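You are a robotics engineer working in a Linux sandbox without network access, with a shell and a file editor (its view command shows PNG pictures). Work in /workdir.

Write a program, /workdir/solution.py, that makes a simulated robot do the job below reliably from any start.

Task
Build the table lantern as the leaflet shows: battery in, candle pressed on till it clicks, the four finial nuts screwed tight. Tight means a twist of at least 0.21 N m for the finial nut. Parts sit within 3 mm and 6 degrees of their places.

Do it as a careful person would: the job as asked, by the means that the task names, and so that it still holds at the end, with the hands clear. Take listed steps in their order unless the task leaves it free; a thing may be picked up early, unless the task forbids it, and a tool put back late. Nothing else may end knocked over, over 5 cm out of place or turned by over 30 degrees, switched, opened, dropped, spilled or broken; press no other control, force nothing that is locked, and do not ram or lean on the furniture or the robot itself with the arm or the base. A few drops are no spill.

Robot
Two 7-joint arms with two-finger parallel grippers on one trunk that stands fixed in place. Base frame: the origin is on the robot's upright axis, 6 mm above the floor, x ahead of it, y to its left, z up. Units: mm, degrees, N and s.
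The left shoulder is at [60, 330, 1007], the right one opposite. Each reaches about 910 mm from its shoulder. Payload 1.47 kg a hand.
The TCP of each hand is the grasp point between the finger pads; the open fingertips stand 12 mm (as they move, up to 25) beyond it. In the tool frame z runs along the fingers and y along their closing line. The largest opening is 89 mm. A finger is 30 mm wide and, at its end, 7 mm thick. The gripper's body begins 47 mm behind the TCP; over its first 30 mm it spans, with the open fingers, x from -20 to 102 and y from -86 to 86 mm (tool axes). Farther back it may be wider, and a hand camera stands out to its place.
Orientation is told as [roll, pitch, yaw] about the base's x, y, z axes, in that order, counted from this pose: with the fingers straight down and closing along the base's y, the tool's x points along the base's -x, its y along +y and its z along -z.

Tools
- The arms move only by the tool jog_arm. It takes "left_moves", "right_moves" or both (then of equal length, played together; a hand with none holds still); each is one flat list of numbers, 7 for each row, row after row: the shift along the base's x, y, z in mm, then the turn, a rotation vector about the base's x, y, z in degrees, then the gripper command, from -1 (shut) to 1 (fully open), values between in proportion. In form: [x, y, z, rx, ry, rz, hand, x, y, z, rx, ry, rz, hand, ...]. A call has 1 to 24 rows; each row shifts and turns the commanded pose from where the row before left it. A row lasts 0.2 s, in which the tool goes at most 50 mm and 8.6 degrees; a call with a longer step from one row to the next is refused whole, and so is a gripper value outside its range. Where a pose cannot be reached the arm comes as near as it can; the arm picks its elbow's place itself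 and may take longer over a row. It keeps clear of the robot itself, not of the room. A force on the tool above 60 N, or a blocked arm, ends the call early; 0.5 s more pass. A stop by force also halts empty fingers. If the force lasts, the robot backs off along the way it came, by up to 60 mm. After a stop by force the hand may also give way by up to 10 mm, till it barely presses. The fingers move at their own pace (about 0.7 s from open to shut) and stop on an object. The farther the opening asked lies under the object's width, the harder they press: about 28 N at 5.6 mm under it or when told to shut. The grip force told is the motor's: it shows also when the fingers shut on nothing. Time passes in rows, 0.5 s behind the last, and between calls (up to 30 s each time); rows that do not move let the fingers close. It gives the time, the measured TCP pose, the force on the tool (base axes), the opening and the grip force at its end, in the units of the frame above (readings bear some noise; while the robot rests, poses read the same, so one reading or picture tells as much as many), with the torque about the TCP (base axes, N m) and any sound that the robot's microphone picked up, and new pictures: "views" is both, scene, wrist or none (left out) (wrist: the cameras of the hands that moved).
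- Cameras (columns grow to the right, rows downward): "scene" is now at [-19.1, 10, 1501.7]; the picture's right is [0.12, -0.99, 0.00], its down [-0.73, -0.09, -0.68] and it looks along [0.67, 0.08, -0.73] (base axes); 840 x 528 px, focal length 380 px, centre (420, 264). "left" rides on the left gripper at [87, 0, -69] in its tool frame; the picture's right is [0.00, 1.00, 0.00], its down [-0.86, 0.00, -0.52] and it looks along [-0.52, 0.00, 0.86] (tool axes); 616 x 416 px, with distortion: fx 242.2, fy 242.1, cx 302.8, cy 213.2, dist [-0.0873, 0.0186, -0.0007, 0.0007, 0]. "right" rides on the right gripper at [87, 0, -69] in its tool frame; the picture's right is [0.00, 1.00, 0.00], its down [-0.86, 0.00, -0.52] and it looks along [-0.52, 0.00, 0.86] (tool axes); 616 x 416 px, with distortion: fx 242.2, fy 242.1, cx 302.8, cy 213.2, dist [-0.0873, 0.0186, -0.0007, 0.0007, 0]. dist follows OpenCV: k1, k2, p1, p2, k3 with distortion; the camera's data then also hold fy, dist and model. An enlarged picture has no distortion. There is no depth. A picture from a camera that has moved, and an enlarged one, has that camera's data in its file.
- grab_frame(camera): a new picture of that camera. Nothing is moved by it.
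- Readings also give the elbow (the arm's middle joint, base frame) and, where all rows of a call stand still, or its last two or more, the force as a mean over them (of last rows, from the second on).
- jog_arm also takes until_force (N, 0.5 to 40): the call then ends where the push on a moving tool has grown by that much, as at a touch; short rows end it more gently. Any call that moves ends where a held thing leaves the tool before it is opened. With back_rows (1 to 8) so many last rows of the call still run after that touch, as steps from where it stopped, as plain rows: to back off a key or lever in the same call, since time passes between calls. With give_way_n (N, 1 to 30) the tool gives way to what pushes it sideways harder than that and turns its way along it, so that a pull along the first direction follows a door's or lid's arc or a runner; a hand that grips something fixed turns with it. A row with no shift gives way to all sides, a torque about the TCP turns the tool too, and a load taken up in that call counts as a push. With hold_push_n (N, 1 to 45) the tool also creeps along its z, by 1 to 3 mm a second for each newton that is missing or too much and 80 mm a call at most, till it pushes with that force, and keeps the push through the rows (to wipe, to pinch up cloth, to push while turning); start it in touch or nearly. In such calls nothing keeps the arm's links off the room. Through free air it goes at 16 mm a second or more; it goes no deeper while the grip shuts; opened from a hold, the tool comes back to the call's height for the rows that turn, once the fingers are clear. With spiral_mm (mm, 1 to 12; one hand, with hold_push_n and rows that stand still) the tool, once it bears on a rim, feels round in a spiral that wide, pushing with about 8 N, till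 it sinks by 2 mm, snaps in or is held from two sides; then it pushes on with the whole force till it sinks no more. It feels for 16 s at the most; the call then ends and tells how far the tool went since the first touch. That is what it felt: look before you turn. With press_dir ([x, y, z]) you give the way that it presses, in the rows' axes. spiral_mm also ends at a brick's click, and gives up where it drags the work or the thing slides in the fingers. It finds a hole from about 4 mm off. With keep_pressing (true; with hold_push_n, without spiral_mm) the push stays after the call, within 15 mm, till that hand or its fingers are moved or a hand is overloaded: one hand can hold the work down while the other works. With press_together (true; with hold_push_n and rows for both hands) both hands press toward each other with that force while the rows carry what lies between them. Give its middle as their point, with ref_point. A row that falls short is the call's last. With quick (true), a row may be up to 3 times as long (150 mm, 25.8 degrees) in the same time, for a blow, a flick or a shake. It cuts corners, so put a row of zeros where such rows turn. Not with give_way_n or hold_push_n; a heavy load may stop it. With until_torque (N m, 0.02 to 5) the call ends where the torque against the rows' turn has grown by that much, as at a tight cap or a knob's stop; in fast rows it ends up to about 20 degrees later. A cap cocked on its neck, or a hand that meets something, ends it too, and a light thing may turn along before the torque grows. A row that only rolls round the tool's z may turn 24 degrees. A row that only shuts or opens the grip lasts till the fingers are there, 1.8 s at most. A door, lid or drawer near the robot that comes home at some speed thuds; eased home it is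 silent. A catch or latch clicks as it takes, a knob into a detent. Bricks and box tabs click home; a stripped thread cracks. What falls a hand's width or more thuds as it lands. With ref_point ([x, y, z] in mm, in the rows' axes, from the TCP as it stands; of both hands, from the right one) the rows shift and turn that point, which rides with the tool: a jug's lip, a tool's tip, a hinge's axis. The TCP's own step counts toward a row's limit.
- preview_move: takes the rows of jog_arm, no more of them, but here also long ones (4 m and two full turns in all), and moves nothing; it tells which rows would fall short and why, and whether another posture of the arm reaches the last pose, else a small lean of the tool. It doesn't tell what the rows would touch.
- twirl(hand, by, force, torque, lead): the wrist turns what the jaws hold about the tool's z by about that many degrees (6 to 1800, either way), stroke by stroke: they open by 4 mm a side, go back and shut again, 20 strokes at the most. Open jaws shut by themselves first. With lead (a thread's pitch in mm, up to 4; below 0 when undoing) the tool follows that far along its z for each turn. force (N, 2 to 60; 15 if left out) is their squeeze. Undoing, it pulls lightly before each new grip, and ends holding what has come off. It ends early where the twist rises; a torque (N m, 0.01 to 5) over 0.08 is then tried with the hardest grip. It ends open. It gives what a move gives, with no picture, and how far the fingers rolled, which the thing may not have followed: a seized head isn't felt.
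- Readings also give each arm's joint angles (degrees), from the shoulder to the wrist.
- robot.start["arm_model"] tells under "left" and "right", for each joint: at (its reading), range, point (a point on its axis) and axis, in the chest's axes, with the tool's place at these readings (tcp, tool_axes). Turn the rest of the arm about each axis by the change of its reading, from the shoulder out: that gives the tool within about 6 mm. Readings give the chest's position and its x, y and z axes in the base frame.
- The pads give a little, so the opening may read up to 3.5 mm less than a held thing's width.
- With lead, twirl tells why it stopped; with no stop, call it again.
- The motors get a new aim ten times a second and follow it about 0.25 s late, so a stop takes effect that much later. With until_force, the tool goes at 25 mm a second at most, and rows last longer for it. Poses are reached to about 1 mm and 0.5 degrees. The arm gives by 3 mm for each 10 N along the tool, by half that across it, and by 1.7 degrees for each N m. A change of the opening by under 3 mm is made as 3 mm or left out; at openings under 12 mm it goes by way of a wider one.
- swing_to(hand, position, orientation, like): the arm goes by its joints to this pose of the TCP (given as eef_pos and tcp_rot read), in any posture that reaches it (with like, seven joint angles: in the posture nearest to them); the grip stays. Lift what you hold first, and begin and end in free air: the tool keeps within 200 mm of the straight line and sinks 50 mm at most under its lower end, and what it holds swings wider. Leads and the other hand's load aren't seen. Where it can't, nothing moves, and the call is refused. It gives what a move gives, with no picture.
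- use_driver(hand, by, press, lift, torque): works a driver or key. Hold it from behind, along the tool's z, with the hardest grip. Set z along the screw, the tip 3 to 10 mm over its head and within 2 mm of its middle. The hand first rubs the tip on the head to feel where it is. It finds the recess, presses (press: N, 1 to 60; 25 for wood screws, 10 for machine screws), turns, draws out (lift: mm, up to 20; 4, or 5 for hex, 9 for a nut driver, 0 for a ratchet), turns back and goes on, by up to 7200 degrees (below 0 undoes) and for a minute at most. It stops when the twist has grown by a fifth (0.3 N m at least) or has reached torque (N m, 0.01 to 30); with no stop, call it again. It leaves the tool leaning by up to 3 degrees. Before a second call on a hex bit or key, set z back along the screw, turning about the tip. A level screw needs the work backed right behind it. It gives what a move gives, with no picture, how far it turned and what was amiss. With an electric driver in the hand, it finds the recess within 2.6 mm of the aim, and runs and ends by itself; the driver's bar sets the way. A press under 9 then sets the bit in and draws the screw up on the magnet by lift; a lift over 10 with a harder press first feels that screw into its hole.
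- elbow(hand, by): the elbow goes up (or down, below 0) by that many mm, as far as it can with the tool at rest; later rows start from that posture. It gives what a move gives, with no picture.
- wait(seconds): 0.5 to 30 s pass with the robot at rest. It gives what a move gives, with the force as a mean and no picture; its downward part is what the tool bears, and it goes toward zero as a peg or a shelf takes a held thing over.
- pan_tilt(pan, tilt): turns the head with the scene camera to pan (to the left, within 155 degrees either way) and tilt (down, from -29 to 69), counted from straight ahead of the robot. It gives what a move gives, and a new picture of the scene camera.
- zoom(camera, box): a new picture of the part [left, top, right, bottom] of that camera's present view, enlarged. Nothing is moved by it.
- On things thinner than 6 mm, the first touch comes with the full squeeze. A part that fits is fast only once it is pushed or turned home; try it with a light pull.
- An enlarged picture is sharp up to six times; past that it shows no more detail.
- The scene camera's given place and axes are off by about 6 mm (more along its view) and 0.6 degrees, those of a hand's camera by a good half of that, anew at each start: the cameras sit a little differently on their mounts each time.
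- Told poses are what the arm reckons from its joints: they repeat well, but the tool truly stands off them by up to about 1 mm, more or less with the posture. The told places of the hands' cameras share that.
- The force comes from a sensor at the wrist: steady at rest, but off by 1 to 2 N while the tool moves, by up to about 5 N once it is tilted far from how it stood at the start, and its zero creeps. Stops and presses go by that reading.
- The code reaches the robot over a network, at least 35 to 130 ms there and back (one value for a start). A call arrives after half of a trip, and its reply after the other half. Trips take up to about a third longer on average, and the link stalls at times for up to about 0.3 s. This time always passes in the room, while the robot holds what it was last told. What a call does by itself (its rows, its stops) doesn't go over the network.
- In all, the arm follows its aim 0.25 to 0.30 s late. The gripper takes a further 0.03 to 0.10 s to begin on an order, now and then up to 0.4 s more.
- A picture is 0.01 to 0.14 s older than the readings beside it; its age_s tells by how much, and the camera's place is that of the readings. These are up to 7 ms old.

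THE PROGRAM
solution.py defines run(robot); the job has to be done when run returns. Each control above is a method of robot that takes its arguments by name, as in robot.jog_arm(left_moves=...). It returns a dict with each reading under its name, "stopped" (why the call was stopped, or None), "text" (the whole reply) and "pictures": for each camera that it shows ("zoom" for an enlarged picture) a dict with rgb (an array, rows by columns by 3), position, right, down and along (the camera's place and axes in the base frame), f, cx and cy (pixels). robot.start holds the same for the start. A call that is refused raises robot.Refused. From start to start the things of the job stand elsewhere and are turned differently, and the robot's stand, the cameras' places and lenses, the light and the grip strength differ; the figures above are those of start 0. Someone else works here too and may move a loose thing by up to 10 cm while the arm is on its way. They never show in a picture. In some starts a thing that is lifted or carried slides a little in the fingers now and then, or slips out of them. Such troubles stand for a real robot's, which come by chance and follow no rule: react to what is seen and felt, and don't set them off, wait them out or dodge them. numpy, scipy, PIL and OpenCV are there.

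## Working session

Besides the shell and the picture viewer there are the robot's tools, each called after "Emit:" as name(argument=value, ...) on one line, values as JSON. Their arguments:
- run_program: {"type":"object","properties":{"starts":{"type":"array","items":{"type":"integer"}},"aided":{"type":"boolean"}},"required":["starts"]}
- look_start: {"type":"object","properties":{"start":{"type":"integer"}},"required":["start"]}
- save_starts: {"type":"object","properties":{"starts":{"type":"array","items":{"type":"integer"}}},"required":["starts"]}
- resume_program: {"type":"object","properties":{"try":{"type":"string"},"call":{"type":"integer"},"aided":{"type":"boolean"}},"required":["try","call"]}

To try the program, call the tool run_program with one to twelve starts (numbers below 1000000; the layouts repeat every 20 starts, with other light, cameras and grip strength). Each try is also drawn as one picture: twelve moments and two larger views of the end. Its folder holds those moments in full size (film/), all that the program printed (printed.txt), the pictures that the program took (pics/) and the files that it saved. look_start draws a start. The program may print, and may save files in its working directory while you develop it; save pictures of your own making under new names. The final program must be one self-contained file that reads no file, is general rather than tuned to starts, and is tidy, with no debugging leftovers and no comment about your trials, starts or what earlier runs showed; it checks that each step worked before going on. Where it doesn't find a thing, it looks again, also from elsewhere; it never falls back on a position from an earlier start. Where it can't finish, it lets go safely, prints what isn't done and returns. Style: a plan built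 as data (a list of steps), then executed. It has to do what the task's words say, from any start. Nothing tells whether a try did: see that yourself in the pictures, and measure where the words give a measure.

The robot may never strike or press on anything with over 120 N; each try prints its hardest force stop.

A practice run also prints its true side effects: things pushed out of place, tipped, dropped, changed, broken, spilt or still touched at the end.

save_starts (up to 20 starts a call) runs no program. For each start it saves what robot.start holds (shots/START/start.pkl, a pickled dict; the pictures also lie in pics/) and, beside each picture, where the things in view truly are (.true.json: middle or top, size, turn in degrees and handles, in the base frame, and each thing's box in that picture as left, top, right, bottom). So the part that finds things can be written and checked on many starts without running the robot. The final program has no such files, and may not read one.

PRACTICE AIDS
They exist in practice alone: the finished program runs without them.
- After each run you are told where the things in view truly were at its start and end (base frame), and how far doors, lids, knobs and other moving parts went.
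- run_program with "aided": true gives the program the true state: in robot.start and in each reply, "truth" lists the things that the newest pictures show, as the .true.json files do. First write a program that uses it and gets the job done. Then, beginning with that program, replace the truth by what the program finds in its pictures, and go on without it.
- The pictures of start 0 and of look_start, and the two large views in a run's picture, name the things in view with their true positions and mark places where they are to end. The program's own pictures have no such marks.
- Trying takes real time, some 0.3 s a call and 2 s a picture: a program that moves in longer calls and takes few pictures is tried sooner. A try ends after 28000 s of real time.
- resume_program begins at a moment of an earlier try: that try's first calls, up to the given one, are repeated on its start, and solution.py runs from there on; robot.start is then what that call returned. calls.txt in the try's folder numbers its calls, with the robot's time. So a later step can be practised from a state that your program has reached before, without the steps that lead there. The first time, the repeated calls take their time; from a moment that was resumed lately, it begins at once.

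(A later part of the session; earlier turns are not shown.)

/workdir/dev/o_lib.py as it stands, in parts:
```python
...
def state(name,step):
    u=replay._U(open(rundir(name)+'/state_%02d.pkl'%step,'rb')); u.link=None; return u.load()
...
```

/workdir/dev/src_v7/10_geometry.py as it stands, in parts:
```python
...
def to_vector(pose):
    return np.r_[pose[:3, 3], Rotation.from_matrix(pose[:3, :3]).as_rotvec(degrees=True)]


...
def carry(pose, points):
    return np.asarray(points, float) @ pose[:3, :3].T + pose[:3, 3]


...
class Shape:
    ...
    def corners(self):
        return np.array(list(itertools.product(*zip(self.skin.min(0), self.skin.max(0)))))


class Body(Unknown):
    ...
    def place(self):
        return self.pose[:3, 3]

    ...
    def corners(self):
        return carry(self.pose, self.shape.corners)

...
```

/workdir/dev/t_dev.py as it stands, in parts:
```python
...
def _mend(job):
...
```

```bash
cd /workdir/dev; cat src/65_push.py src/60_take.py; cat o_why.py
```

```text
# ---------------------------------------------------------------- pushing a part to where it can be gripped

STRIDE = 5.0
PINCH = 3.0         # N, about what makes the rack slide
DRIFT = 35.0        # a store that has slid this far is not pushed against any more
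STANCES = ((90, 0), (-90, 0), (0, 44), (180, 44), (0, 0), (180, 0))     # roll against the push, and opening
SLANTS = [(0, 0), (0, 15), (0, 35), (20, 0), (-20, 0), (20, 20), (-20, 20), (35, 0), (-35, 0), (0, 55)]   # sideways, outward
TIGHT_SLANTS = [(10, 0), (-10, 0), (0, -8), (20, -8), (-20, -8), (40, -8), (-40, -8), (0, -16), (30, -16), (-30, -16)]    # by the lantern


class Relief:
    """The heights of the things on the table, as seen from above."""
    CORNER, CELL, CELLS = np.array([300.0, -760.0]), 2.0, (340, 760)

    def __init__(self, things):
        self.heights = np.zeros(self.CELLS, np.float32)
        for index in range(self.CELLS[0]):
            cells = np.c_[np.full(self.CELLS[1], index), np.arange(self.CELLS[1])]
            starts, rays = np.c_[self.CORNER + self.CELL * cells, np.full(len(cells), 2000)], np.tile(-UP, (len(cells), 1))
            self.heights[index] = 2000 - np.min([thing.hits(starts, rays) for thing in things], axis=0, initial=2000)
        self.swollen = cv2.dilate(self.heights, np.ones((3, 3)))

    def lifts(self, points, offsets, wary=False):
        """How far the points, moved by each offset, have to be raised to rest on the things; wary keeps them clear of steps."""
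        cells = (points[:, :2] + np.asarray(offsets)[:, None, :2] - self.CORNER) / self.CELL
        xs, ys = np.moveaxis(np.clip(np.round(cells), 0, np.subtract(self.CELLS, 1)).astype(int), -1, 0)
        return ((self.swollen if wary else self.heights)[xs, ys] - points[:, 2]).max(1)


def underside(body, pitch, inset=0):
    """Points of the body as seen from below, without the outermost inset rows."""
    low, high = body.corners.min(0) - pitch, body.corners.max(0) + pitch
    xs, ys = np.mgrid[low[0]:high[0]:pitch, low[1]:high[1]:pitch]
    zs = body.hits(np.c_[xs.ravel(), ys.ravel(), 0 * xs.ravel()], np.tile(UP, (xs.size, 1))).reshape(xs.shape)
    return np.dstack([xs, ys, zs])[cv2.erode(np.isfinite(zs).astype(np.uint8), np.ones((2 * inset + 1,) * 2)) > 0]


@dataclass
class Stance:
    """A hand behind a part, with its fingertips at height 0. They bear on the part between its sole and its brim."""
    hand: Hand
    opening: float
    tool: np.ndarray
    sole: float
    brim: float
    keen: bool      # the fingers lead with their square sides, at their lowest edge

    @cached_property
    def below(self):
        body = self.hand.body(self.tool, self.opening)
        skin = carry(self.tool, body.shape.skin)
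        return np.r_[underside(body, 5), skin[skin[:, 2] < 45]]


@dataclass
class Push:
    """A straight push of a part that has been moved by offset. With a side, it rears a board up against a wall at its end."""
    offset: np.ndarray
    yaw: float
    length: float
    side: float = 0.0
    reared: np.ndarray = None
    stance: Stance = None
    height: float = 0.0

    @property
    def toward(self):
        return carry(turn(z=self.yaw), (1, 0, 0))

    def arc(self, height):
        """The way of the board's free edge from this height up, as seen from the foot of the wall. It begins with small steps."""
        first = np.arcsin(np.clip(height / self.side, 0, 0.9))
        angles = np.r_[first + np.array([0, 1.2, 2.4]) / self.side, np.linspace(first + 4 / self.side, np.pi / 2, 9)]
        return self.side * (np.outer(np.sin(angles), UP) - np.outer(np.cos(angles), self.toward))


class Pusher:
    """Finds the shortest series of pushes after which a part can be gripped. A steep board is pushed lengthwise at its foot."""

    def __init__(self, job, part):
        self.job, self.part, self.relief = job, part, Relief(job.things(part))
        self.skin, self.below = carry(part.pose, part.shape.skin), underside(part, 1.5, inset=1)
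        self.walls = [store for name, store in job.stores.items() if norm(store.place - job.origins[name]) < DRIFT]
        self.board = part.kind.store == "rack"
        self.steep = self.board and abs(part.pose[2, 1]) < 0.6
        self.yaws = [yaw_of(thing.pose) + angle for thing in (*job.stores.values(), job.lantern)
                     for angle in range(0, 360, 45 if thing is job.lantern else 90)]
        if self.steep:
            self.yaws = [heading(part.pose[:3, 1]) + angle for angle in (-90, 90)]
            self.skin, self.below = (points[points[:, 2] < points[:, 2].min() + 26] for points in (self.skin, self.below))

    def inside(self, offsets):
        return carry(inv(self.job.table.pose), self.part.middle + offsets)[..., 0]

    @lru_cache
    def stances(self, yaw):
        part, found = self.part, []
        frame = upright(*self.skin.mean(0)[:2], 0, yaw)
        xs, ys, zs = carry(inv(frame), self.skin).T
        cramped = part.gap([self.job.lantern], 40) < 40
        lanes = (0, -10, 10, -14, 14) if self.steep else (0, -10, 10) if cramped else (0,)
        slants = SLANTS + TIGHT_SLANTS if cramped else SLANTS
        for lane, (aside, out), (roll, opening), hand in itertools.product(lanes, slants, STANCES, self.job.hands_for(part.middle)):
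            tool = turn(*carry(turn(z=wrap(yaw, 90)), (aside, -out, 0))) @ pointing(yaw + roll)
            fingers = carry(inv(turn(z=yaw)) @ tool, hand_shape(opening).skin)
            lowest = fingers[:, 2].min()
            tips = fingers[fingers[:, 2] < lowest + 4]
            ahead = np.abs(ys - lane) < np.ptp(tips[:, 1]) / 2 + (-3 if self.steep else 3)
            if not self.steep and abs(lane) > np.ptp(tips[:, 1]) / 2 + 3:
                continue
            if not ahead.any() or np.ptp(ys) < opening + 25 * (opening > 0) or opening and abs(tool[2, 1]) > 0.03:
                continue
            near = fingers[fingers[:, 2] < lowest + np.ptp(zs[ahead]) + 1]
            tool = shift(*carry(frame, (xs[ahead].min() - 4 - near[:, 0].max(), lane - tips[:, 1].mean(), -lowest))) @ tool
            rear = zs[ahead & (xs < xs[ahead].min() + 6)]
            if abs(hand.roll(tool)) < ROLL_LIMIT and hand.body(shift(z=rear.min()) @ tool, opening).gap([part], 1) == 1:
                keen = roll % 180 == 0 and tips[tips[:, 2] < lowest + 1, 0].max() > tips[:, 0].max() - 1.5
                found.append(Stance(hand, opening, tool, rear.min(), rear.max() - 2.5, keen))
        return found

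    def pushes(self, offset):
        """The pushes for which the part itself has room."""
        lengths = np.arange(0, 91, STRIDE)
        for yaw in self.yaws:
            if not offset.any() and sum(abs(wrap(yaw - tried)) < 20 for tried in self.part.balked) > 1:
                continue
            offsets = offset + np.outer(lengths, carry(turn(z=yaw), (1, 0, 0)))
            brink = BRINK if self.board and not self.part.stands else min(self.inside(offset), 70)
            blocked = (np.diff(self.relief.lifts(self.below, offsets)) > 1.5) | (self.inside(offsets[1:]) < brink)
            room = lengths[np.argmax(np.r_[blocked, True])]
            yield from (Push(offset, yaw, length) for length in {15, 30, 60, room} if 15 <= length <= room)
            if self.board and not self.steep:
                yield from self.rearings(offset, yaw, room)

    def rearings(self, offset, yaw, room):
        """The push that rears the board up, if a side of the rack or the tray stands square across its way."""
        part, kind = self.part, self.part.kind
        floor = self.skin[:, 2].min() + np.diff(self.relief.lifts(self.below, [0 * offset, offset]))[0]
        frame = upright(*(part.middle + offset)[:2], floor, yaw)
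        starts, rays = carry(frame, [(0, y, z) for y in (-25, 0, 25) for z in (3, 7)]), np.tile(frame[:3, 0], (6, 1))
        walls = np.min([store.hits(starts, rays) for store in self.walls], axis=0, initial=1000)
        half = carry(inv(frame), self.skin + offset)[:, 0].max()
        if half - 4 < walls.max() < half + room + 2 * STRIDE and np.ptp(walls) < 0.5:
            sideways = abs(part.pose[:3, 0] @ frame[:3, 0]) > 0.71
            side = np.ptp(kind.shape.corners, axis=0)[0 if sideways else 2]
            reared = frame @ upright(walls[0] - 2.5, 0, side / 2, 90) @ turn(y=90 * sideways) @ shift(z=-kind.height / 2)
            yield Push(offset, yaw, max(walls[0] + half - side, 0), side, reared)

    def equip(self, push):
        """Gives the push a stance and a height at which the hand has room all the way; tells whether there is one."""
        offsets = push.offset + np.outer(np.linspace(0, push.length + 4, int(push.length / STRIDE) + 2), push.toward)
        levels = np.minimum.accumulate(self.relief.lifts(self.below, offsets)) - self.relief.lifts(self.below, 0 * offsets[:1])
        for stance in self.stances(push.yaw):
            rough = shift(*offsets[0] + (stance.sole + levels[0]) * UP) @ stance.tool
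            if push.side and not stance.keen or not stance.hand.reaches(rough):
                continue
            height = max(self.relief.lifts(stance.below, offsets, wary=True).max() + 1.2, stance.sole + levels[-1] - 9 * (push.side > 0))
            route = np.r_[offsets[[0, -1]], offsets[-1] + push.arc(1)[1:] - push.arc(1)[0] if push.side else np.zeros((0, 3))]
            if (height < stance.brim + levels[-1] and (self.relief.lifts(stance.below, route, wary=True) < height + route[:, 2]).all()
                    and all(stance.hand.reaches(shift(*offset + height * UP) @ stance.tool) for offset in route)):
                push.stance, push.height = stance, height
                return True
        return False

    def first_push(self):
        job, part, order, visited = self.job, self.part, itertools.count(), {(0, 0)}
        queue = [(0, next(order), 0, None, None)]
        while queue and len(visited) < (500 if part.kind is PANEL else 150):
            _, _, cost, push, first = heapq.heappop(queue)
            end = push.offset + push.length * push.toward if push else np.zeros(3)
            if push:
                cell = tuple(np.round(end[:2] / 14))
                if not push.side and cell in visited or not self.equip(push):
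                    continue
                pose = push.reared if push.side else shift(*end + self.relief.lifts(self.below, [end])[0] * UP) @ part.pose
                hopeless = part.kind is PANEL and abs(pose[2, 1]) > 0.9 and self.inside(end) > BRINK + 10
                if not hopeless and any(any_ways(job, part, pose)):
                    log("push to", end, cost, len(visited), push.side)
                    if first.length > 30 and self.skin[:, 2].min() > job.table.place[2] + PLATE + 4:
                        first.length, first.side = 30, 0        # it may tip off the ribs, so it is looked at again soon
                    return first
                if push.side:
                    continue
                visited.add(cell)
            for step in self.pushes(end):
                total = cost + 50 + step.length
                heapq.heappush(queue, (total - 150 * (step.side == part.kind.height), next(order), total, step, first or step))
        return None


def rear_up(hand, toward, arc):
    """Raises a board along the arc, keeping it pinched between the foot of the wall and a fingertip set low on its edge."""
    def excess(here):
        return min((hand.force - hand.tare) @ here / norm(here) - PINCH, PINCH)

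    def pinch(here, there, farthest=np.inf):
        step = there - here + 0.4 * excess(here) * here / norm(here)
        hand.jog([np.r_[step - max(step @ toward - farthest, 0) * toward, 0, 0, 0] / 2] * 2)

    hand.jog([np.r_[ahead * toward + up * UP, 0, 0, 0] for ahead, up in ((-2, 0), (0, -3.2), (0, 0), (2.5, 0), (1.5, 0.5))])
    for here, there in zip(arc, arc[1:4]):
        for _ in range(3):
            if excess(here) < -1.2:
                pinch(here, here)
        pinch(here, there)
    end = (hand.pose[:3, 3] - 1.06 * arc[3]) @ toward - 4
    for here, there in zip(arc[3:], arc[4:]):
        pinch(here, there, end - hand.pose[:3, 3] @ toward)
    hand.move((end - hand.pose[:3, 3] @ toward) * toward, 1)
    hand.move(12 * UP, 1)


def shove(job, part, push):
    """Pushes the part with the fingertips, which first feel for what is under them; then finds it again, and what lay against it."""
    hand, tool = job.use(push.stance.hand), shift(z=push.height) @ push.stance.tool
    log("shove", hand.side, push.stance.opening, to_vector(tool), push.yaw, push.length, push.side, push.height - job.table.place[2])
    before, square = part.pose, np.abs(np.cross(UP, push.toward) @ part.pose[:3, :3]).max() > 0.96
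    hand.travel(hand.eased(shift(z=part.corners[:, 2].max() + 30 - push.height) @ tool, (0, 0, 25)), job.things(), push.stance.opening)
    if not hand.follow([shift(z=5) @ tool], 4, until_force=5):
        lift = hand.pose[2, 3] + 1.5 - tool[2, 3] if hand.follow([shift(z=-4) @ tool], 1, until_force=3) else 0
        hand.follow([shift(z=lift) @ tool])
        hand.tare = hand.force
        hand.move((push.length + 4 + 5 * (push.side > 0)) * push.toward, 2, until_force=5)
        gone = (hand.pose - tool)[:3, 3] @ push.toward - 4
        if push.side and square and gone > push.length - 4:
            floor = Body(part.shape, push.reared).corners[:, 2].min()
            rear_up(hand, push.toward, push.arc(max(push.height + lift - 1.5, push.stance.sole) - floor))
            part.pose = push.reared
        else:
            hand.move(2 * UP - 4 * push.toward)
            part.pose = shift(*gone * push.toward) @ part.pose
    job.lose(part)
    for other in [other for other in job.loose if not other.stands and other.gap([part, Body(part.shape, before)], 4) < 4]:
        job.lose(other)
    take_stock(job)
    still_flat = push.side and abs(part.pose[:3, 1] @ before[:3, 1]) > 0.98
    if still_flat or norm(part.middle - Body(part.shape, before).middle) < 6:
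        hand.failures.append(tool)
        part.balked += (push.yaw,)
    else:
        part.balked = ()
# ---------------------------------------------------------------- choosing a grip

BRINK = 14.0        # a board that lies over the table's edge keeps its middle this far inside


@dataclass
class Way:
    """How a part is handled: by which hand, its pose in the tool frame, and how it is turned when taken and when put."""
    part: Part
    hand: Hand
    hold: np.ndarray
    take: np.ndarray = None
    put: np.ndarray = None
    fall: float = 0.0
    placed: bool = False

    @property
    def width(self):
        return self.part.kind.width_along(self.hold[1, :3])

    @property
    def gape(self):
        return self.width + self.part.kind.play


def hold_for(kind, grip, lean):
    """The part's pose in the tool frame, from where the fingertips' lowest corner has to be."""
    sin, cos, span = np.sin(np.radians(lean)), np.cos(np.radians(lean)), kind.shoulder - kind.tips
    corner = max((span / 2 - 16 * sin) * sin / cos - 16 * cos, -0.22 * span * cos / max(sin, 1e-6)), 0, kind.tips
    return inv(shift(*grip) @ shift(*corner) @ pointing(0, lean) @ shift(16, 0, -fingertips(kind.width)))


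def usual_ways(job, part, leans):
    return [Way(part, hand, hold_for(part.kind, grip, lean))
            for hand in job.hands_for(part.place) for grip in part.kind.grips for lean in leans]


def makeshift_ways(job, part, pose):
    """Ways to take a part that lies anyhow: from every side, as deep as the things around it allow. The best come first."""
    kind, options = part.kind, []
    things = [thing for thing in job.things(part) if Body(kind.shape, pose).gap([thing], 50) < 50]
    for (take, facing, spots, bite), lean in itertools.product(kind.faces, range(0, 360, 15)):
        frame, width = facing @ turn(y=lean), kind.width_along(facing[:3, 1])
        tool = pose @ take @ frame
        if tilt_of(tool @ DOWN) > TILT_LIMIT:
            continue
        xs, _, zs = carry(inv(frame), spots).T
        sides = np.linspace(xs.min() - 8, xs.max() + 8, 9 if lean else 27)
        covered = np.abs(xs - sides[:, None]) < 14.5
        firsts = np.where(covered, zs, np.inf).min(1)
        ys = np.linspace(width / 2 + 2.5, (width + kind.play) / 2 + 7, 4)
        starts = [(side + x, y, first - 25) for side, first in zip(sides, firsts) for x in range(-16, 17, 4) for y in (*ys, *-ys)]
        starts, rays = carry(tool, starts), np.tile(tool[:3, 2], (len(starts), 1))
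        rooms = np.min([thing.hits(starts, rays, 1.4) for thing in things], axis=0).reshape(len(sides), -1).min(1) - 25
        for (side, under, first, room), depth in itertools.product(zip(sides, covered, firsts, rooms), (20, 12)):
            if depth < 20 and room < depth + 3:
                continue
            tips = min(first + min(room, depth), zs[under].max() + 8)
            held = under & (zs < tips - bite)
            span = np.hypot(np.ptp(xs[held]), np.ptp(zs[held])) if held.any() else 0
            if span >= 6:
                ease = min(span, 20) + 2 * min(tips - first, 10) - (tilt_of(tool @ DOWN) / 18) ** 2 - (tilt_of(frame @ DOWN) / 35) ** 2
                options.append((ease, take, inv(frame @ shift(side, 0, tips - fingertips(width)))))
    options.sort(key=lambda option: -option[0])
    return [Way(part, hand, hold, take) for _, take, hold in options for hand in job.hands_for(pose[:3, 3])]


def approach(tool):
    """From where the hand comes to this pose: a finger that has to get under a part comes along its own axis."""
    return tool @ shift(z=-40 * (abs(tool[2, 1]) > 0.15))


def merit(job, way, pose, rise=12.0):
    """How well the hand can hold the part at this pose and rise from there; None where it cannot."""
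    hand, things = way.hand, job.things(way.part)
    tool = pose @ inv(way.hold)
    top, near = shift(z=rise) @ tool, approach(tool)
    if not all(map(hand.reaches, (tool, top, near))) or hand.body(tool, way.gape).gap(things, 2) < 1.2:
        return None
    shut = hand.body(tool, way.width)
    if shut.gap(things, 1) < 1 or shut.gap([part for part in job.loose if part is not way.part], 2) < 2:
        return None
    room = hand.body(shift(z=8) @ near, way.gape).gap(things, 10)
    passage = (hand.body(shift(z=height) @ near, way.gape) for height in (0, 30, 70, 120))
    if room < 4 or hand.forearm(tool).gap(things, 5) < 5 or any(body.gap([*things, Body(way.part.shape, pose)], 1) < 1 for body in passage):
        return None
    return 3 * room + min(hand.slack(tool), hand.slack(top), 25) - abs(hand.roll(tool)) / 10


def best_of(options):
    """The option of the highest merit among (merit, option) pairs, or None."""
    return max((pair for pair in options if pair[0] is not None), key=lambda pair: pair[0], default=(None, None))[1]


def plan_take(job, way, pose):
    """Tells whether the part can be taken at this pose. Boards sit loosely in their slots, so the hand may tip them a little."""
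    kind = way.part.kind
    for tips in ((0,), (-3, 3)) if kind.store == "rack" else ((0,),):
        takes = [spin @ turn(x=tip) for spin in kind.symmetries for tip in tips]
        way.take = best_of((merit(job, way, pose @ take), take) for take in takes)
        if way.take is not None:
            return True
    return False


def plan_put(job, way, seat):
    """Tells whether the part can be led to the seat, or so near it that it slides home by itself."""
    kind = way.part.kind
    for fall in np.arange(0, kind.fall + 1, 5):
        lowest, rise = job.lantern.pose @ seat @ shift(z=fall), kind.gates[0] + 6 - fall
        put = best_of((merit(job, way, lowest @ spin, rise), spin) for spin in kind.turns)
        if put is not None:
            way.put, way.fall = put, fall + 3 * (fall > 0)
            return True
    return False


def direct_way(job, part, pose, seat):
    """A way to take the part at this pose and to seat it in the same grip, or None."""
    ways = usual_ways(job, part, part.kind.leans)
    return next((way for way in ways if plan_take(job, way, pose) and plan_put(job, way, seat)), None)


def any_ways(job, part, pose):
    """All ways in which the part can be taken at this pose."""
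    yield from (way for way in usual_ways(job, part, (0, 10, 20, 30, 45)) if plan_take(job, way, pose))
    yield from (way for way in makeshift_ways(job, part, pose) if merit(job, way, pose @ way.take) is not None)


def free_spots(job, part, standing):
    """Poses in easy reach at which the part would stand or lie freely, the nearest first.

    Boards stand in the rack, or lie over the table's edge, where their faces can be gripped."""
    kind, things, table = part.kind, job.things(part), job.table.pose
    spots = [job.stores[kind.store].pose @ home for home in kind.homes if standing]
    if kind.store == "rack":
        spots += [table @ shift(BRINK, y) @ kind.lying(yaw) for y in range(-540, 541, 60) for yaw in (45, 135) if not standing]
    else:
        restings = [np.eye(4)] if standing else [kind.lying(yaw) for yaw in range(0, 360, 90) if kind.topples]
        for x, y, resting in itertools.product(range(30, 260, 20), range(-300, 401, 20), restings):
            spot = table @ shift(x, y)
            floors = floor_under(things, patch(spot, *np.ptp(carry(resting, kind.shape.corners)[:, :2], axis=0) + 20))
            if np.ptp(floors) < 1 and abs(floors[0] - spot[2, 3]) < PLATE + 2 and x > 0.7 * kind.height:
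                spots.append(shift(z=floors[0] - spot[2, 3]) @ spot @ resting)
    free = []
    for spot in sorted(spots, key=lambda spot: norm(spot[:3, 3] - part.place)):
        if (max(hand.slack(shift(*spot[:3, 3] + 40 * UP) @ DOWN) for hand in job.hands) > 3 * MARGIN
                and all(norm(step_between(spot, other)) > 35 for other in free + job.blocked)
                and Body(kind.shape, shift(z=7 if kind.store == "tray" else 17) @ spot).gap(things, 7) > 6):
            free.append(spot)
    return free


def astride(job, way, pose):
    """Whether a pin of the tray would come between the fingers that hold the part at this pose."""
    tool = pose @ inv(way.hold)
    return way.hand.reaches(tool) and way.hand.body(tool @ shift(z=-4), 0).gap([job.stores["tray"]], 1) < 1


def plan_rest(job, way, spots, seat):
    """The first of the spots at which the part can be put down and taken anew for its seat, and its pose as it is let go.

    Squat parts may be let go leaning, since they right themselves. Spots that lead nowhere are struck from the list."""
    part, kind = way.part, way.part.kind
    leans = (0, 25, -25) if kind in (BATTERY, NUT) and spots and tilt_of(spots[0]) < 1 and tilt_of(way.hold @ DOWN) > 50 else (0,)
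    fingers = way.hand.body(inv(way.hold), way.gape)
    fingers = carry(fingers.pose, fingers.shape.skin[fingers.shape.skin[:, 2] > -20])
    for lean, spot in itertools.product(leans, spots[:]):
        poses = [spot @ spin @ shift(z=kind.width / 2 * np.sin(np.radians(abs(lean)))) @ turn(y=lean) for spin in kind.turns]
        floor = Body(kind.shape, spot).corners[:, 2].min()
        poses = [pose for pose in poses if (fingers @ pose[2, :3]).min() + pose[2, 3] > floor + 1 and not astride(job, way, pose)]
        pose = best_of((merit(job, way, pose), pose) for pose in poses)
        if pose is not None:
            if seat is None or direct_way(job, part, spot, seat) or tilt_of(spot) > 1 and relay_way(job, part, spot, seat, (True,)):
                return spot, pose
            spots[:] = [other for other in spots if other is not spot]
    return None


def relay_way(job, part, pose, seat, stances=(True, False)):
    """A way to take the part at this pose and to put it down, standing or else lying, where it can be gripped better."""
    for standing in stances:
        spots = free_spots(job, part, standing)
        for way in any_ways(job, part, pose):
            if plan_rest(job, way, spots, seat):
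                return way
    return None


def choose_way(job, parts, seat):
    ways = (plan(job, part, part.straightened, seat) for plan in (direct_way, relay_way) for part in parts)
    return next(filter(None, ways), None)
import replay; from o_lib import *
replay._PICS[0]=False
run,step=sys.argv[1].split(':')
job=state(run,int(step))[1]; replay._mend(job); replay._JOB[0]=job
part=job.loose[-1]; z=job.table.place[2]
w=lambda *a: sys.stdout.write(' '.join(map(str,a))+'\n')
w('part',part.middle-z*UP,part.pose[2,:3],'low',part.corners[:,2].min()-z,'lantern',to_vector(job.lantern.pose).round(1),to_vector(job.stores['rack'].pose).round(0),'table',job.table.place.round())
P=Pusher(job,part)
for yaw in (0,180): w(yaw,P.relief.lifts(P.below,np.outer(np.arange(0,90,5),carry(turn(z=yaw),(1,0,0)))).round(1))
w([(round(p.yaw),int(p.length),int(p.side),P.equip(p),len(P.stances(p.yaw))) for p in P.pushes(np.zeros(3))])
w([(round(y),[(round(s.sole-z),round(s.brim-z)) for s in P.stances(y)[:1]]) for y in P.yaws])
```

```bash
cd /workdir; for r in runs/067_start*; do echo ${r##*_}; grep -E "\] (twists|along|stroke)" $r/log.txt | sed -E 's/^\[[0-9]+\] //; s/([0-9]\.[0-9]{2})[0-9]+/\1/g; s/0\.([0-9])/.\1/g' | tr -s ' ' | tr '\n' ' ' | sed 's/twists/\n  T/g' | cut -c1-130; echo; done | grep -v '^$'
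```

```text
start10
  T [0. .18 .2 .26 .21 .19 .14 .2 .13 .17 .15 .24 .29] along .14 stroke .29 
  T [0. .22 .1 .27 .3 ] along .23 
  T [0. .2 .22 .25 .11 .06 .13 .09 .31 .16 .28 .31] along -.00 
  T [0. .09 .18 .02 .06 .19 .11 .29 .34] along .58 
start23
  T [0. .19 .24 .19 .22 .18 .19 .22 .29 .35] along .02 
  T [0. .13 .22 .2 .3 .26] along .33 
  T [0. .23 .25 .17 .13 .23 .27 .26 .4 ] along -.04 
  T [0. .22 .32] along .0 
start25
  T [0. .17 .2 .19 .14 .15 .26 .31] along -.07 
  T [0. .29 .37] along .0 
  T [0. .09 .18 .1 .12 .15 .33 .29] along .13 
  T [0. .29 .35] along .0 
start33
  T [0. .12 .13 .19 .18 .22 .16 .11 .09 .12 .04 .02 0. ] along -.48 stroke .27 
  T [0. .07 .03 .04 .08 .06 .16 .17 .11 .09 .07 .11 .01] along .13 stroke .27 
  T [0. .06 .04 0. .06 .08 .03 .01 .11 .12 .18 .14 .14] along -.01 stroke .27 
  T [ 0. .06 .05 -.01 -.03 .12 .15 .16 .13 .12 .21 .18 .14] along -.39 stroke .24 
start34
  T [ 0. .09 .06 -.02 .02 .04 .02 .19 .14 .11 .11 .18 .08] along .61 stroke .24 
  T [0. .08 .16 .14 .05 .03 .05 0. .07 .07 .16 .15 .06] along -.04 stroke .24 
  T [ 0. .07 .04 -.01 .08 .18 .22 .14 .19 .11 .17 .16 .03] along .05 stroke .24 
  T [ 0. .08 .03 -.01 .02 .02 .03 -.02 -.03 .21 .06 .15 .16] along -.50 stroke .22 
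start35
  T [0. .14 .16 .25 .24 .22 .16 .15 .21 .12 .1 .04 .11] along -.40 stroke .27 
  T [0. .19 .18 .14 .14 .17 .14 .09 .15 .13 .16 .17 .25] along .15 stroke .27 
  T [0. .14 .06 .02 .09 .04 .27 .23 .21 .25 .27 .1 .16] along -.05 stroke .27 
  T [0. .18 .18 .21 .01 .1 .12 .06 .02 .28 .2 .23 .17] along -.41 stroke .28 
start36
  T [0. .19 .22 .22 .22 .25 .31] along .08 
  T [0. .14 .25 .28 .16 .27 .11 .18 .11 .11 .19 .31 .22] along .06 stroke .31 
  T [0. .22 .14 .15 .06 .07 .21 .19 .39] along -.12 
  T [0. .15 .17 .29 .19 .18 .3 .28] along -.30 
start37
start48
  T [0. .28 .25 .26 .32] along -.36 
  T [0. .23 .28 .23 .38] along .24 
  T [ 0. -.02 .28 .34] along .06 
  T [0. .09 .27 .22 .23 .27 .16 .14 .27 .2 .33 .34] along -.06 
start49
  T [0. .11 .27 .23 .26 .27 .14 .16 .21 .37] along .82 
  T [0. .24 .29 .17 .37] along .04 
  T [0. .08 .29 .29] along .11 
  T [0. .36 .35] along .0 
start50
  T [0. .08 .19 .09 .11 .09 .12 .19 .29 .17 .26 .18 .26] along -.09 stroke .29 
  T [0. .25 .29] along .0 
  T [0. .09 .19 .13 .08 .1 .28 .14 .17 .16 .2 .3 .12] along .14 stroke .3 
  T [0. .18 .17 .22 .09 .11 .16 .14 .04 .26 .09 .22 .11] along -.11 stroke .27 
start54
  T [0. .23 .24 .15 .15 .11 .12 .14 .18 .36] along -.33 
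  T [0. .16 .26 .25 .19 .18 .25 .2 .17 .13 .12 .2 .2 ] along -.74 stroke .27 
```

```bash
cd /workdir; grep -v "^\[[0-9]*\]   \." runs/067_start37/log.txt | grep -E "STEP|SAY|way|FOUND|shove|push" | cut -c1-170 | tail -22; tail -3 runs/067_start37/log.txt | cut -c1-200; ls runs/067_start37/*.pkl; cat dev/o_pair.py; cat dev/o_lib.py
```

```text
[0] STEP 0 find the kit t 0.0 cpu 1 real 0 MB 90
[20] STEP 1 draw the base within reach t 37.8 cpu 18 real 101 MB 250
[109] STEP 2 calibrate the cameras t 180.4 cpu 30 real 232 MB 250
[167] STEP 3 battery in t 258.1 cpu 43 real 334 MB 335
[167] way left [  0.    -0.    32.63 180.     0.     0.  ] direct
[180] SAY battery in: the battery has slipped out of the fingers
[216] SAY battery in: the battery lies where it cannot be gripped
[251] SAY battery in: the battery lies where it cannot be gripped
[285] SAY battery in: the battery lies where it cannot be gripped
[319] SAY battery in: the battery lies where it cannot be gripped
[353] SAY battery in: the battery lies where it cannot be gripped
[388] SAY battery in: the battery lies where it cannot be gripped
[422] SAY battery in: the battery lies where it cannot be gripped
[446]   . jog_a l 24 [ 151.1 -246.4  -49.1]  t 977.8 [560.8, 184.5, 1048.2] [12.8, 11.3, 151.4] F [-1.4, 0.6, -0.8] w 88.8 
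[447]   . jog_a l 8 [  71.1 -115.9  -23.1]  t 980.8 [631.4, 68.3, 1026.4] [0.0, 10.0, 91.1] F [-1.3, 0.3, -0.4] w 88.8 
[450]   . jog_a l 12 [-8.2 65.6  5.9]  t 985.9 [623.8, 133.5, 1031.8] [0.0, 24.9, 160.6] F [-1.6, 0.3, -0.3] w 88.8 
runs/067_start37/cfg.pkl
runs/067_start37/rec.pkl
runs/067_start37/state_00.pkl
runs/067_start37/state_01.pkl
runs/067_start37/state_02.pkl
runs/067_start37/state_03.pkl
# offline: what get_at does with a part lying against a standing one of its kind.  o_pair.py RUN:STATE seed count
import replay; from o_lib import *
import time
replay._PICS[0]=False
run,step=sys.argv[1].split(':'); dice=np.random.default_rng(int(sys.argv[2])); only=list(map(int,sys.argv[4:]))
out=[]
replay.take=lambda job,way: out.append('take %s %s'%('standing' if way.part.stands else 'lying','direct' if way.put is not None else 'relay'))
replay.shove=lambda job,part,push: out.append('shove %s %d %d'%('standing' if part.stands else 'lying',push.yaw,push.length))
for n in range(int(sys.argv[3])):
    job=state(run,int(step))[1]; replay._mend(job); replay._JOB[0]=job; replay._LOG[0]=open('/dev/null','w')
    a,b=job.waiting(NUT)[:2]; job.loose=[p for p in job.loose if p.kind is not NUT]+[a,b]
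    a.pose=job.stores['tray'].pose@NUT.homes[dice.integers(4)]; yaw=dice.uniform(0,360); rel=dice.choice([0,0,0,90,45,-1]); gap=dice.uniform(-1.5,1)
    for d in np.arange(40,15,-0.25):
        b.pose=a.pose@turn(z=yaw)@shift(d)@(np.eye(4) if rel<0 else NUT.lying(rel))
        if b.gap([a],3)<1.5: break
    b.pose=a.pose@turn(z=yaw)@shift(d-1.5+gap)@(np.eye(4) if rel<0 else NUT.lying(rel))
    if only and n not in only: continue
    t=time.time(); out.clear()
    try: get_at(job,NUT,NUT.seats[2])
    except Setback as e: out.append('FAIL')
    sys.stdout.write('%d yaw %d rel %d gap %.1f: %s %.0fs\n'%(n,yaw,rel,gap,out,time.time()-t)); sys.stdout.flush()
import replay; from replay import *
def state(name,step):
    u=replay._U(open(rundir(name)+'/state_%02d.pkl'%step,'rb')); u.link=None; return u.load()
def ortho(view,pose,xr,yr,s,tick=20):
    xs,ys=np.meshgrid(np.arange(*xr,1/s),np.arange(yr[1],yr[0],-1/s))
    px=view.pixels(carry(pose,np.stack([xs,ys,0*xs],-1))).astype(np.float32)
    im=cv2.remap((255*(view.rgb/255)**0.7).astype(np.uint8),px,None,cv2.INTER_CUBIC)
    for x in range(xr[0],xr[1],tick): cv2.putText(im,str(x),(int((x-xr[0])*s),22),0,0.35,(0,255,0)); cv2.line(im,(int((x-xr[0])*s),0),(int((x-xr[0])*s),10),(0,255,0))
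    for y in range(yr[0],yr[1],tick): cv2.putText(im,str(y),(12,int((yr[1]-y)*s)),0,0.35,(0,255,0)); cv2.line(im,(0,int((yr[1]-y)*s)),(10,int((yr[1]-y)*s)),(0,255,0))
    return im
```

```bash
cd /workdir/dev; cat > o_b37.py <<'E'
import replay; from o_lib import *
import time
replay._PICS[0]=False
job=state('067_start37',3)[1]; replay._mend(job); replay._JOB[0]=job
w=lambda *a: sys.stdout.write(' '.join(map(str,a))+'\n')
tray=job.stores['tray']; z=job.table.place[2]
w('tray',to_vector(tray.pose).round(1),tray.shape.corners[[0,-1]],'lantern',to_vector(job.lantern.pose).round(1),'z',z)
for p in job.loose:
    if p.kind.store=='tray': w(p.kind.name,p.place.round())
w('battery in tray frame',carry(inv(tray.pose),(631,130,756)))
E
OMP_NUM_THREADS=1 timeout 60 python3 o_b37.py; grep -E "best|track" ../runs/067_start37/log.txt | awk -F'[][]' '$2+0>=205 && $2+0<=216' | cut -c1-200 | tail -4; ls ../runs/067_start37 | grep -E "dbg_021[0-6]"; grep -n -A22 "^def search(" src/30_vision.py | head -8; grep -n -A16 "^def track(" src/30_vision.py; grep -n -B1 -A4 "^BATTERY" src/20_kit.py
```

```text
tray [653.4 254.9 734.2   0.   -0.    1.4] [[-134.  -149.5    0. ]
 [ 145.   148.5   38.5]] lantern [571.2   1.5 733.6   0.    0.    1.9] z 733.590721055175
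battery [770. 272. 744.]
candle [705. 271. 744.]
post [552. 157. 744.]
post [550. 222. 744.]
post [617. 159. 744.]
post [615. 224. 744.]
top frame [594. 332. 752.]
finial nut [698. 140. 744.]
finial nut [696. 200. 744.]
finial nut [758. 141. 744.]
finial nut [756. 201. 744.]
roof [743. 359. 744.]
battery in tray frame [ -25.34 -124.34   21.8 ]
[212] best body 10 sup 0.87 [0.75 0.   0.72 0.89] moved [-0.12 -1.87  1.49  0.18  0.25  0.  ]
[212] best body 10 sup 0.31 [0.19 0.09 0.19 0.34] moved [23.17 10.56 -5.61 46.45 83.72 50.73]
[212] best body 10 sup 0.00 [0.25 0.   0.   0.27] moved [  5.55  -1.86  -3.13 -13.5   -5.57  -0.02]
[216] best body 12 sup 0.82 [0.82 0.72 0.55 0.81] moved [ 0.29 -0.24 -0.24  0.27  0.04 -0.  ]
dbg_0212_best.jpg
dbg_0216_best.jpg
147:def search(views, shape, poses, reach, pitch, others=(), keep=4, admit=None):
148-    """The best matches, as (score, pose), among the given poses shifted level by up to reach (x and y).
149-
150-    admit tells at which of some places the shape's middle may be."""
151-    reach = np.broadcast_to(reach, 2)
152-    counts = np.ceil(reach / (12 * pitch)).astype(int)
153-    half = reach / counts
154-    xs, ys = (np.arange(-round(h / pitch), round(h / pitch) + 1) * pitch for h in half)
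244:def track(views, body, others, reach, swing, spread, rises=(0,)):
245-    """Looks for the body within reach mm and swing degrees of its pose and moves it to the best match.
246-
247-    Returns the support for that match."""
248-    pitch = float(np.clip(reach / 8, 1, 3))
249-    step = np.degrees(3 * pitch / norm(np.ptp(body.corners[:, :2], axis=0)))
250-    angles = np.linspace(-swing, swing, 1 + 2 * int(np.ceil(swing / step)))
251-    poses = [shift(*body.middle + rise * UP) @ turn(z=angle) @ shift(*-body.middle) @ body.pose
252-             for angle in angles for rise in rises]
253-    matches = search(views, body.shape, poses, reach, pitch, [other for other in others if other is not body], keep=2)
254-    starts = [body.pose] + [pose for score, pose in matches if score > 0.8 * matches[0][0]]
255-    return fit_best(views, body, starts, others, spread, 1.5 * pitch)
256-
257-
258-def strange_room(views, corner, size, cell):
259-    """For each cell of a room: how well the views agree that something unknown is in it."""
260-    cells = np.moveaxis(np.indices(np.round(size / cell).astype(int)), 0, -1)
139-RACK = rack_shape()
140:BATTERY = Kind("battery", Shape(2).lathe([(15, 0, 0.7), (15, 20, 1)]).ring(5, 21), 0,
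141-               "tray", [shift(117.4, 14.5, PLATE)], [shift(z=30)],
142-               gates=(6.5,), width=30, play=12, tips=8, shoulder=20, leans=(0, 5, 10), topples=True,
143-               likenesses=(turn_at(10, y=180),))
144-CANDLE = Kind("candle", Shape(2).lathe([(22.5, 0, 0.7), (22.5, 55, 1)]).lathe([(1.5, 55, 0), (5, 64.5, 0), (0.6, 79, 0)]), 0,
```

```bash
cd /workdir; n=$(grep -E "\] way" runs/067_start54/log.txt | tail -3); echo "$n" | cut -c1-100; grep -n -E "stroke" runs/067_start54/log.txt; awk '/\] stroke/{f=1} f' runs/067_start54/log.txt | awk '/\] way/{g++} g==1' | grep "  \. " | head -14 | cut -c1-170; echo; echo lifts; cat runs/067_start*/log.txt | grep -E "jog_a . 3 \[ *-?0\. +-?0\. +14\. *\]" | sed -E 's/.*F \[([^]]*)\].*/\1/' | awk -F, '{print $3+0}' | sort -n | awk '{a[NR]=$1} END{print NR, a[1],a[2],a[3],a[4],a[5],a[6],a[int(NR/2)],a[NR-2],a[NR-1],a[NR]}'
```

```text
[748] way left [  0.    -0.    27.92 180.     0.     0.  ] direct
[835] way left [  0.    -0.    27.92 180.     0.     0.  ] direct
[971] way left [  0.    -0.    27.92 180.     0.     0.  ] direct
755:[800]   . twirl l 1 [0. 0. 0.] {'by': 1800, 'force': 20, 'torque': 0.12, 'lead': 1.0} t 1168.1 [642.9, -26.7, 952.4] [-0.5, -0.7, -18.2] F [0.0, 0.0, 0.3] w 35.2 fingers rolled: 1070.0 | strokes: 7
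756:[801]   . twirl l 1 [0. 0. 0.] {'by': 1800, 'force': 20, 'torque': 0.12, 'lead': 1.0} t 1236.1 [642.6, -27.6, 949.8] [-0.7, 0.0, -19.1] F [-0.1, 0.2, 0.3] w 35.2 fingers rolled: 1080.0 | strokes: 7
757:[802]   . twirl l 1 [0. 0. 0.] {'by': 1800, 'force': 20, 'torque': 0.12, 'lead': 1.0} t 1255.2 [641.9, -27.5, 949.7] [0.7, -0.3, 153.7] F [-0.2, 0.0, 0.0] w 35.2 fingers rolled: 2.0 | strokes: 2 | stopped: the twist at the wrist rose to the torque asked for
814:[872]   . twirl l 1 [0. 0. 0.] {'by': 1800, 'force': 20, 'torque': 0.12, 'lead': 1.0} t 1388.8 [638.7, 75.7, 952.0] [0.0, 0.1, -18.5] F [0.0, 0.2, 0.3] w 35.2 fingers rolled: 1070.0 | strokes: 7
815:[873]   . twirl l 1 [0. 0. 0.] {'by': 1800, 'force': 20, 'torque': 0.12, 'lead': 1.0} t 1457.5 [639.2, 74.1, 950.5] [0.2, 0.2, -18.7] F [0.3, 0.2, 0.3] w 35.2 fingers rolled: 1080.0 | strokes: 7
816:[874]   . twirl l 1 [0. 0. 0.] {'by': 1800, 'force': 20, 'torque': 0.12, 'lead': 1.0} t 1478.4 [639.2, 74.1, 950.1] [0.0, 0.2, 122.0] F [0.2, 0.2, 0.3] w 35.2 fingers rolled: 32.0 | strokes: 2 | stopped: the twist at the wrist rose to the torque asked for
853:[920] stroke 0.27
[972]   . jog_a l 1 [0. 0. 5.]  t 1630.2 [630.3, 80.4, 1047.3] [-0.1, 24.9, 156.0] F [0.7, -0.2, 0.1] w 88.5 
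[973]   . jog_a l 1 [0. 0. 0.]  t 1631.4 [630.5, 80.3, 1047.6] [-0.1, 24.9, 156.0] F [0.7, -0.2, 0.1] w 36.5 
[974]   . jog_a l 4 [-69.5 -77.3 -17.3]  t 1633.0 [560.5, 2.8, 1029.5] [-0.1, -0.1, 142.9] F [0.2, -0.2, 0.2] w 36.5 
[979]   . jog_a l 18 [  0.7   0.3 -80.8] {'until_force': 5} t 1639.3 [562.5, 3.4, 949.1] [0.0, 0.0, 142.9] F [0.3, -0.2, 0.3] w 36.5 
[980]   . jog_a l 1 [0. 0. 0.]  t 1640.2 [561.5, 2.6, 949.1] [0.0, 0.0, 142.9] F [0.4, -0.1, 0.4] w 36.5 
[981]   . jog_a l 2 [-0.2  0.3 -0. ]  t 1641.2 [561.6, 2.6, 949.0] [0.0, 0.0, 142.9] F [0.4, 0.0, 0.3] w 36.5 
[982]   . jog_a l 2 [-0.3  0.3  0. ]  t 1642.2 [561.4, 3.6, 949.1] [0.0, 0.0, 142.9] F [0.3, 0.0, 0.5] w 36.5 
[983]   . jog_a l 1 [0. 0. 0.]  t 1643.4 [561.2, 3.1, 949.1] [0.0, 0.0, 142.9] F [0.2, -1.8, 0.2] w 22.8 
[984]   . jog_a l 3 [ 0.  0. 14.]  t 1644.6 [560.8, 3.4, 959.7] [0.5, -0.1, 143.0] F [0.2, 0.2, -10.8] w 23.2 
[985]   . jog_a l 5 [  7.7 147.   36.5]  t 1646.3 [568.2, 148.4, 1000.3] [-0.2, 0.1, 162.1] F [0.6, -2.7, -9.8] w 24.5 
[1110]   . jog_a l 11 [  67.7   56.1 -192.9]  t 1882.1 [650.3, 190.0, 963.9] [-2.2, 4.7, 150.9] F [-0.9, 2.5, -3.5] w 14.5 stops so far: 1, the hardest at 157 N | STOP 10
[1111]   . jog_a l 2 [ 0.   0.  32.1] {'until_force': 12} t 1884.8 [650.3, 186.6, 992.0] [-2.0, 4.5, 150.7] F [0.0, 0.0, -12.4] w 14.5 stops so far: 1, the hardest at 157
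[1112]   . jog_a l 12 [-84.  437.9 -67.9]  t 1887.5 [588.0, 514.6, 943.4] [0.1, 1.6, -164.7] F [0.6, -0.3, 0.0] w 0.0 stops so far: 1, the hardest at 157 N | STOP 10 (lef
[1113]   . jog_a l 1 [0. 0. 0.]  t 1889.2 [587.0, 514.0, 942.2] [0.1, 1.6, -164.8] F [0.6, -0.4, 0.0] w 12.0 stops so far: 1, the hardest at 157 N

lifts
242 -10.8 -2.7 -2.7 -2.4 -2.4 -2.4 -0.4 0.9 0.9 4.9
```

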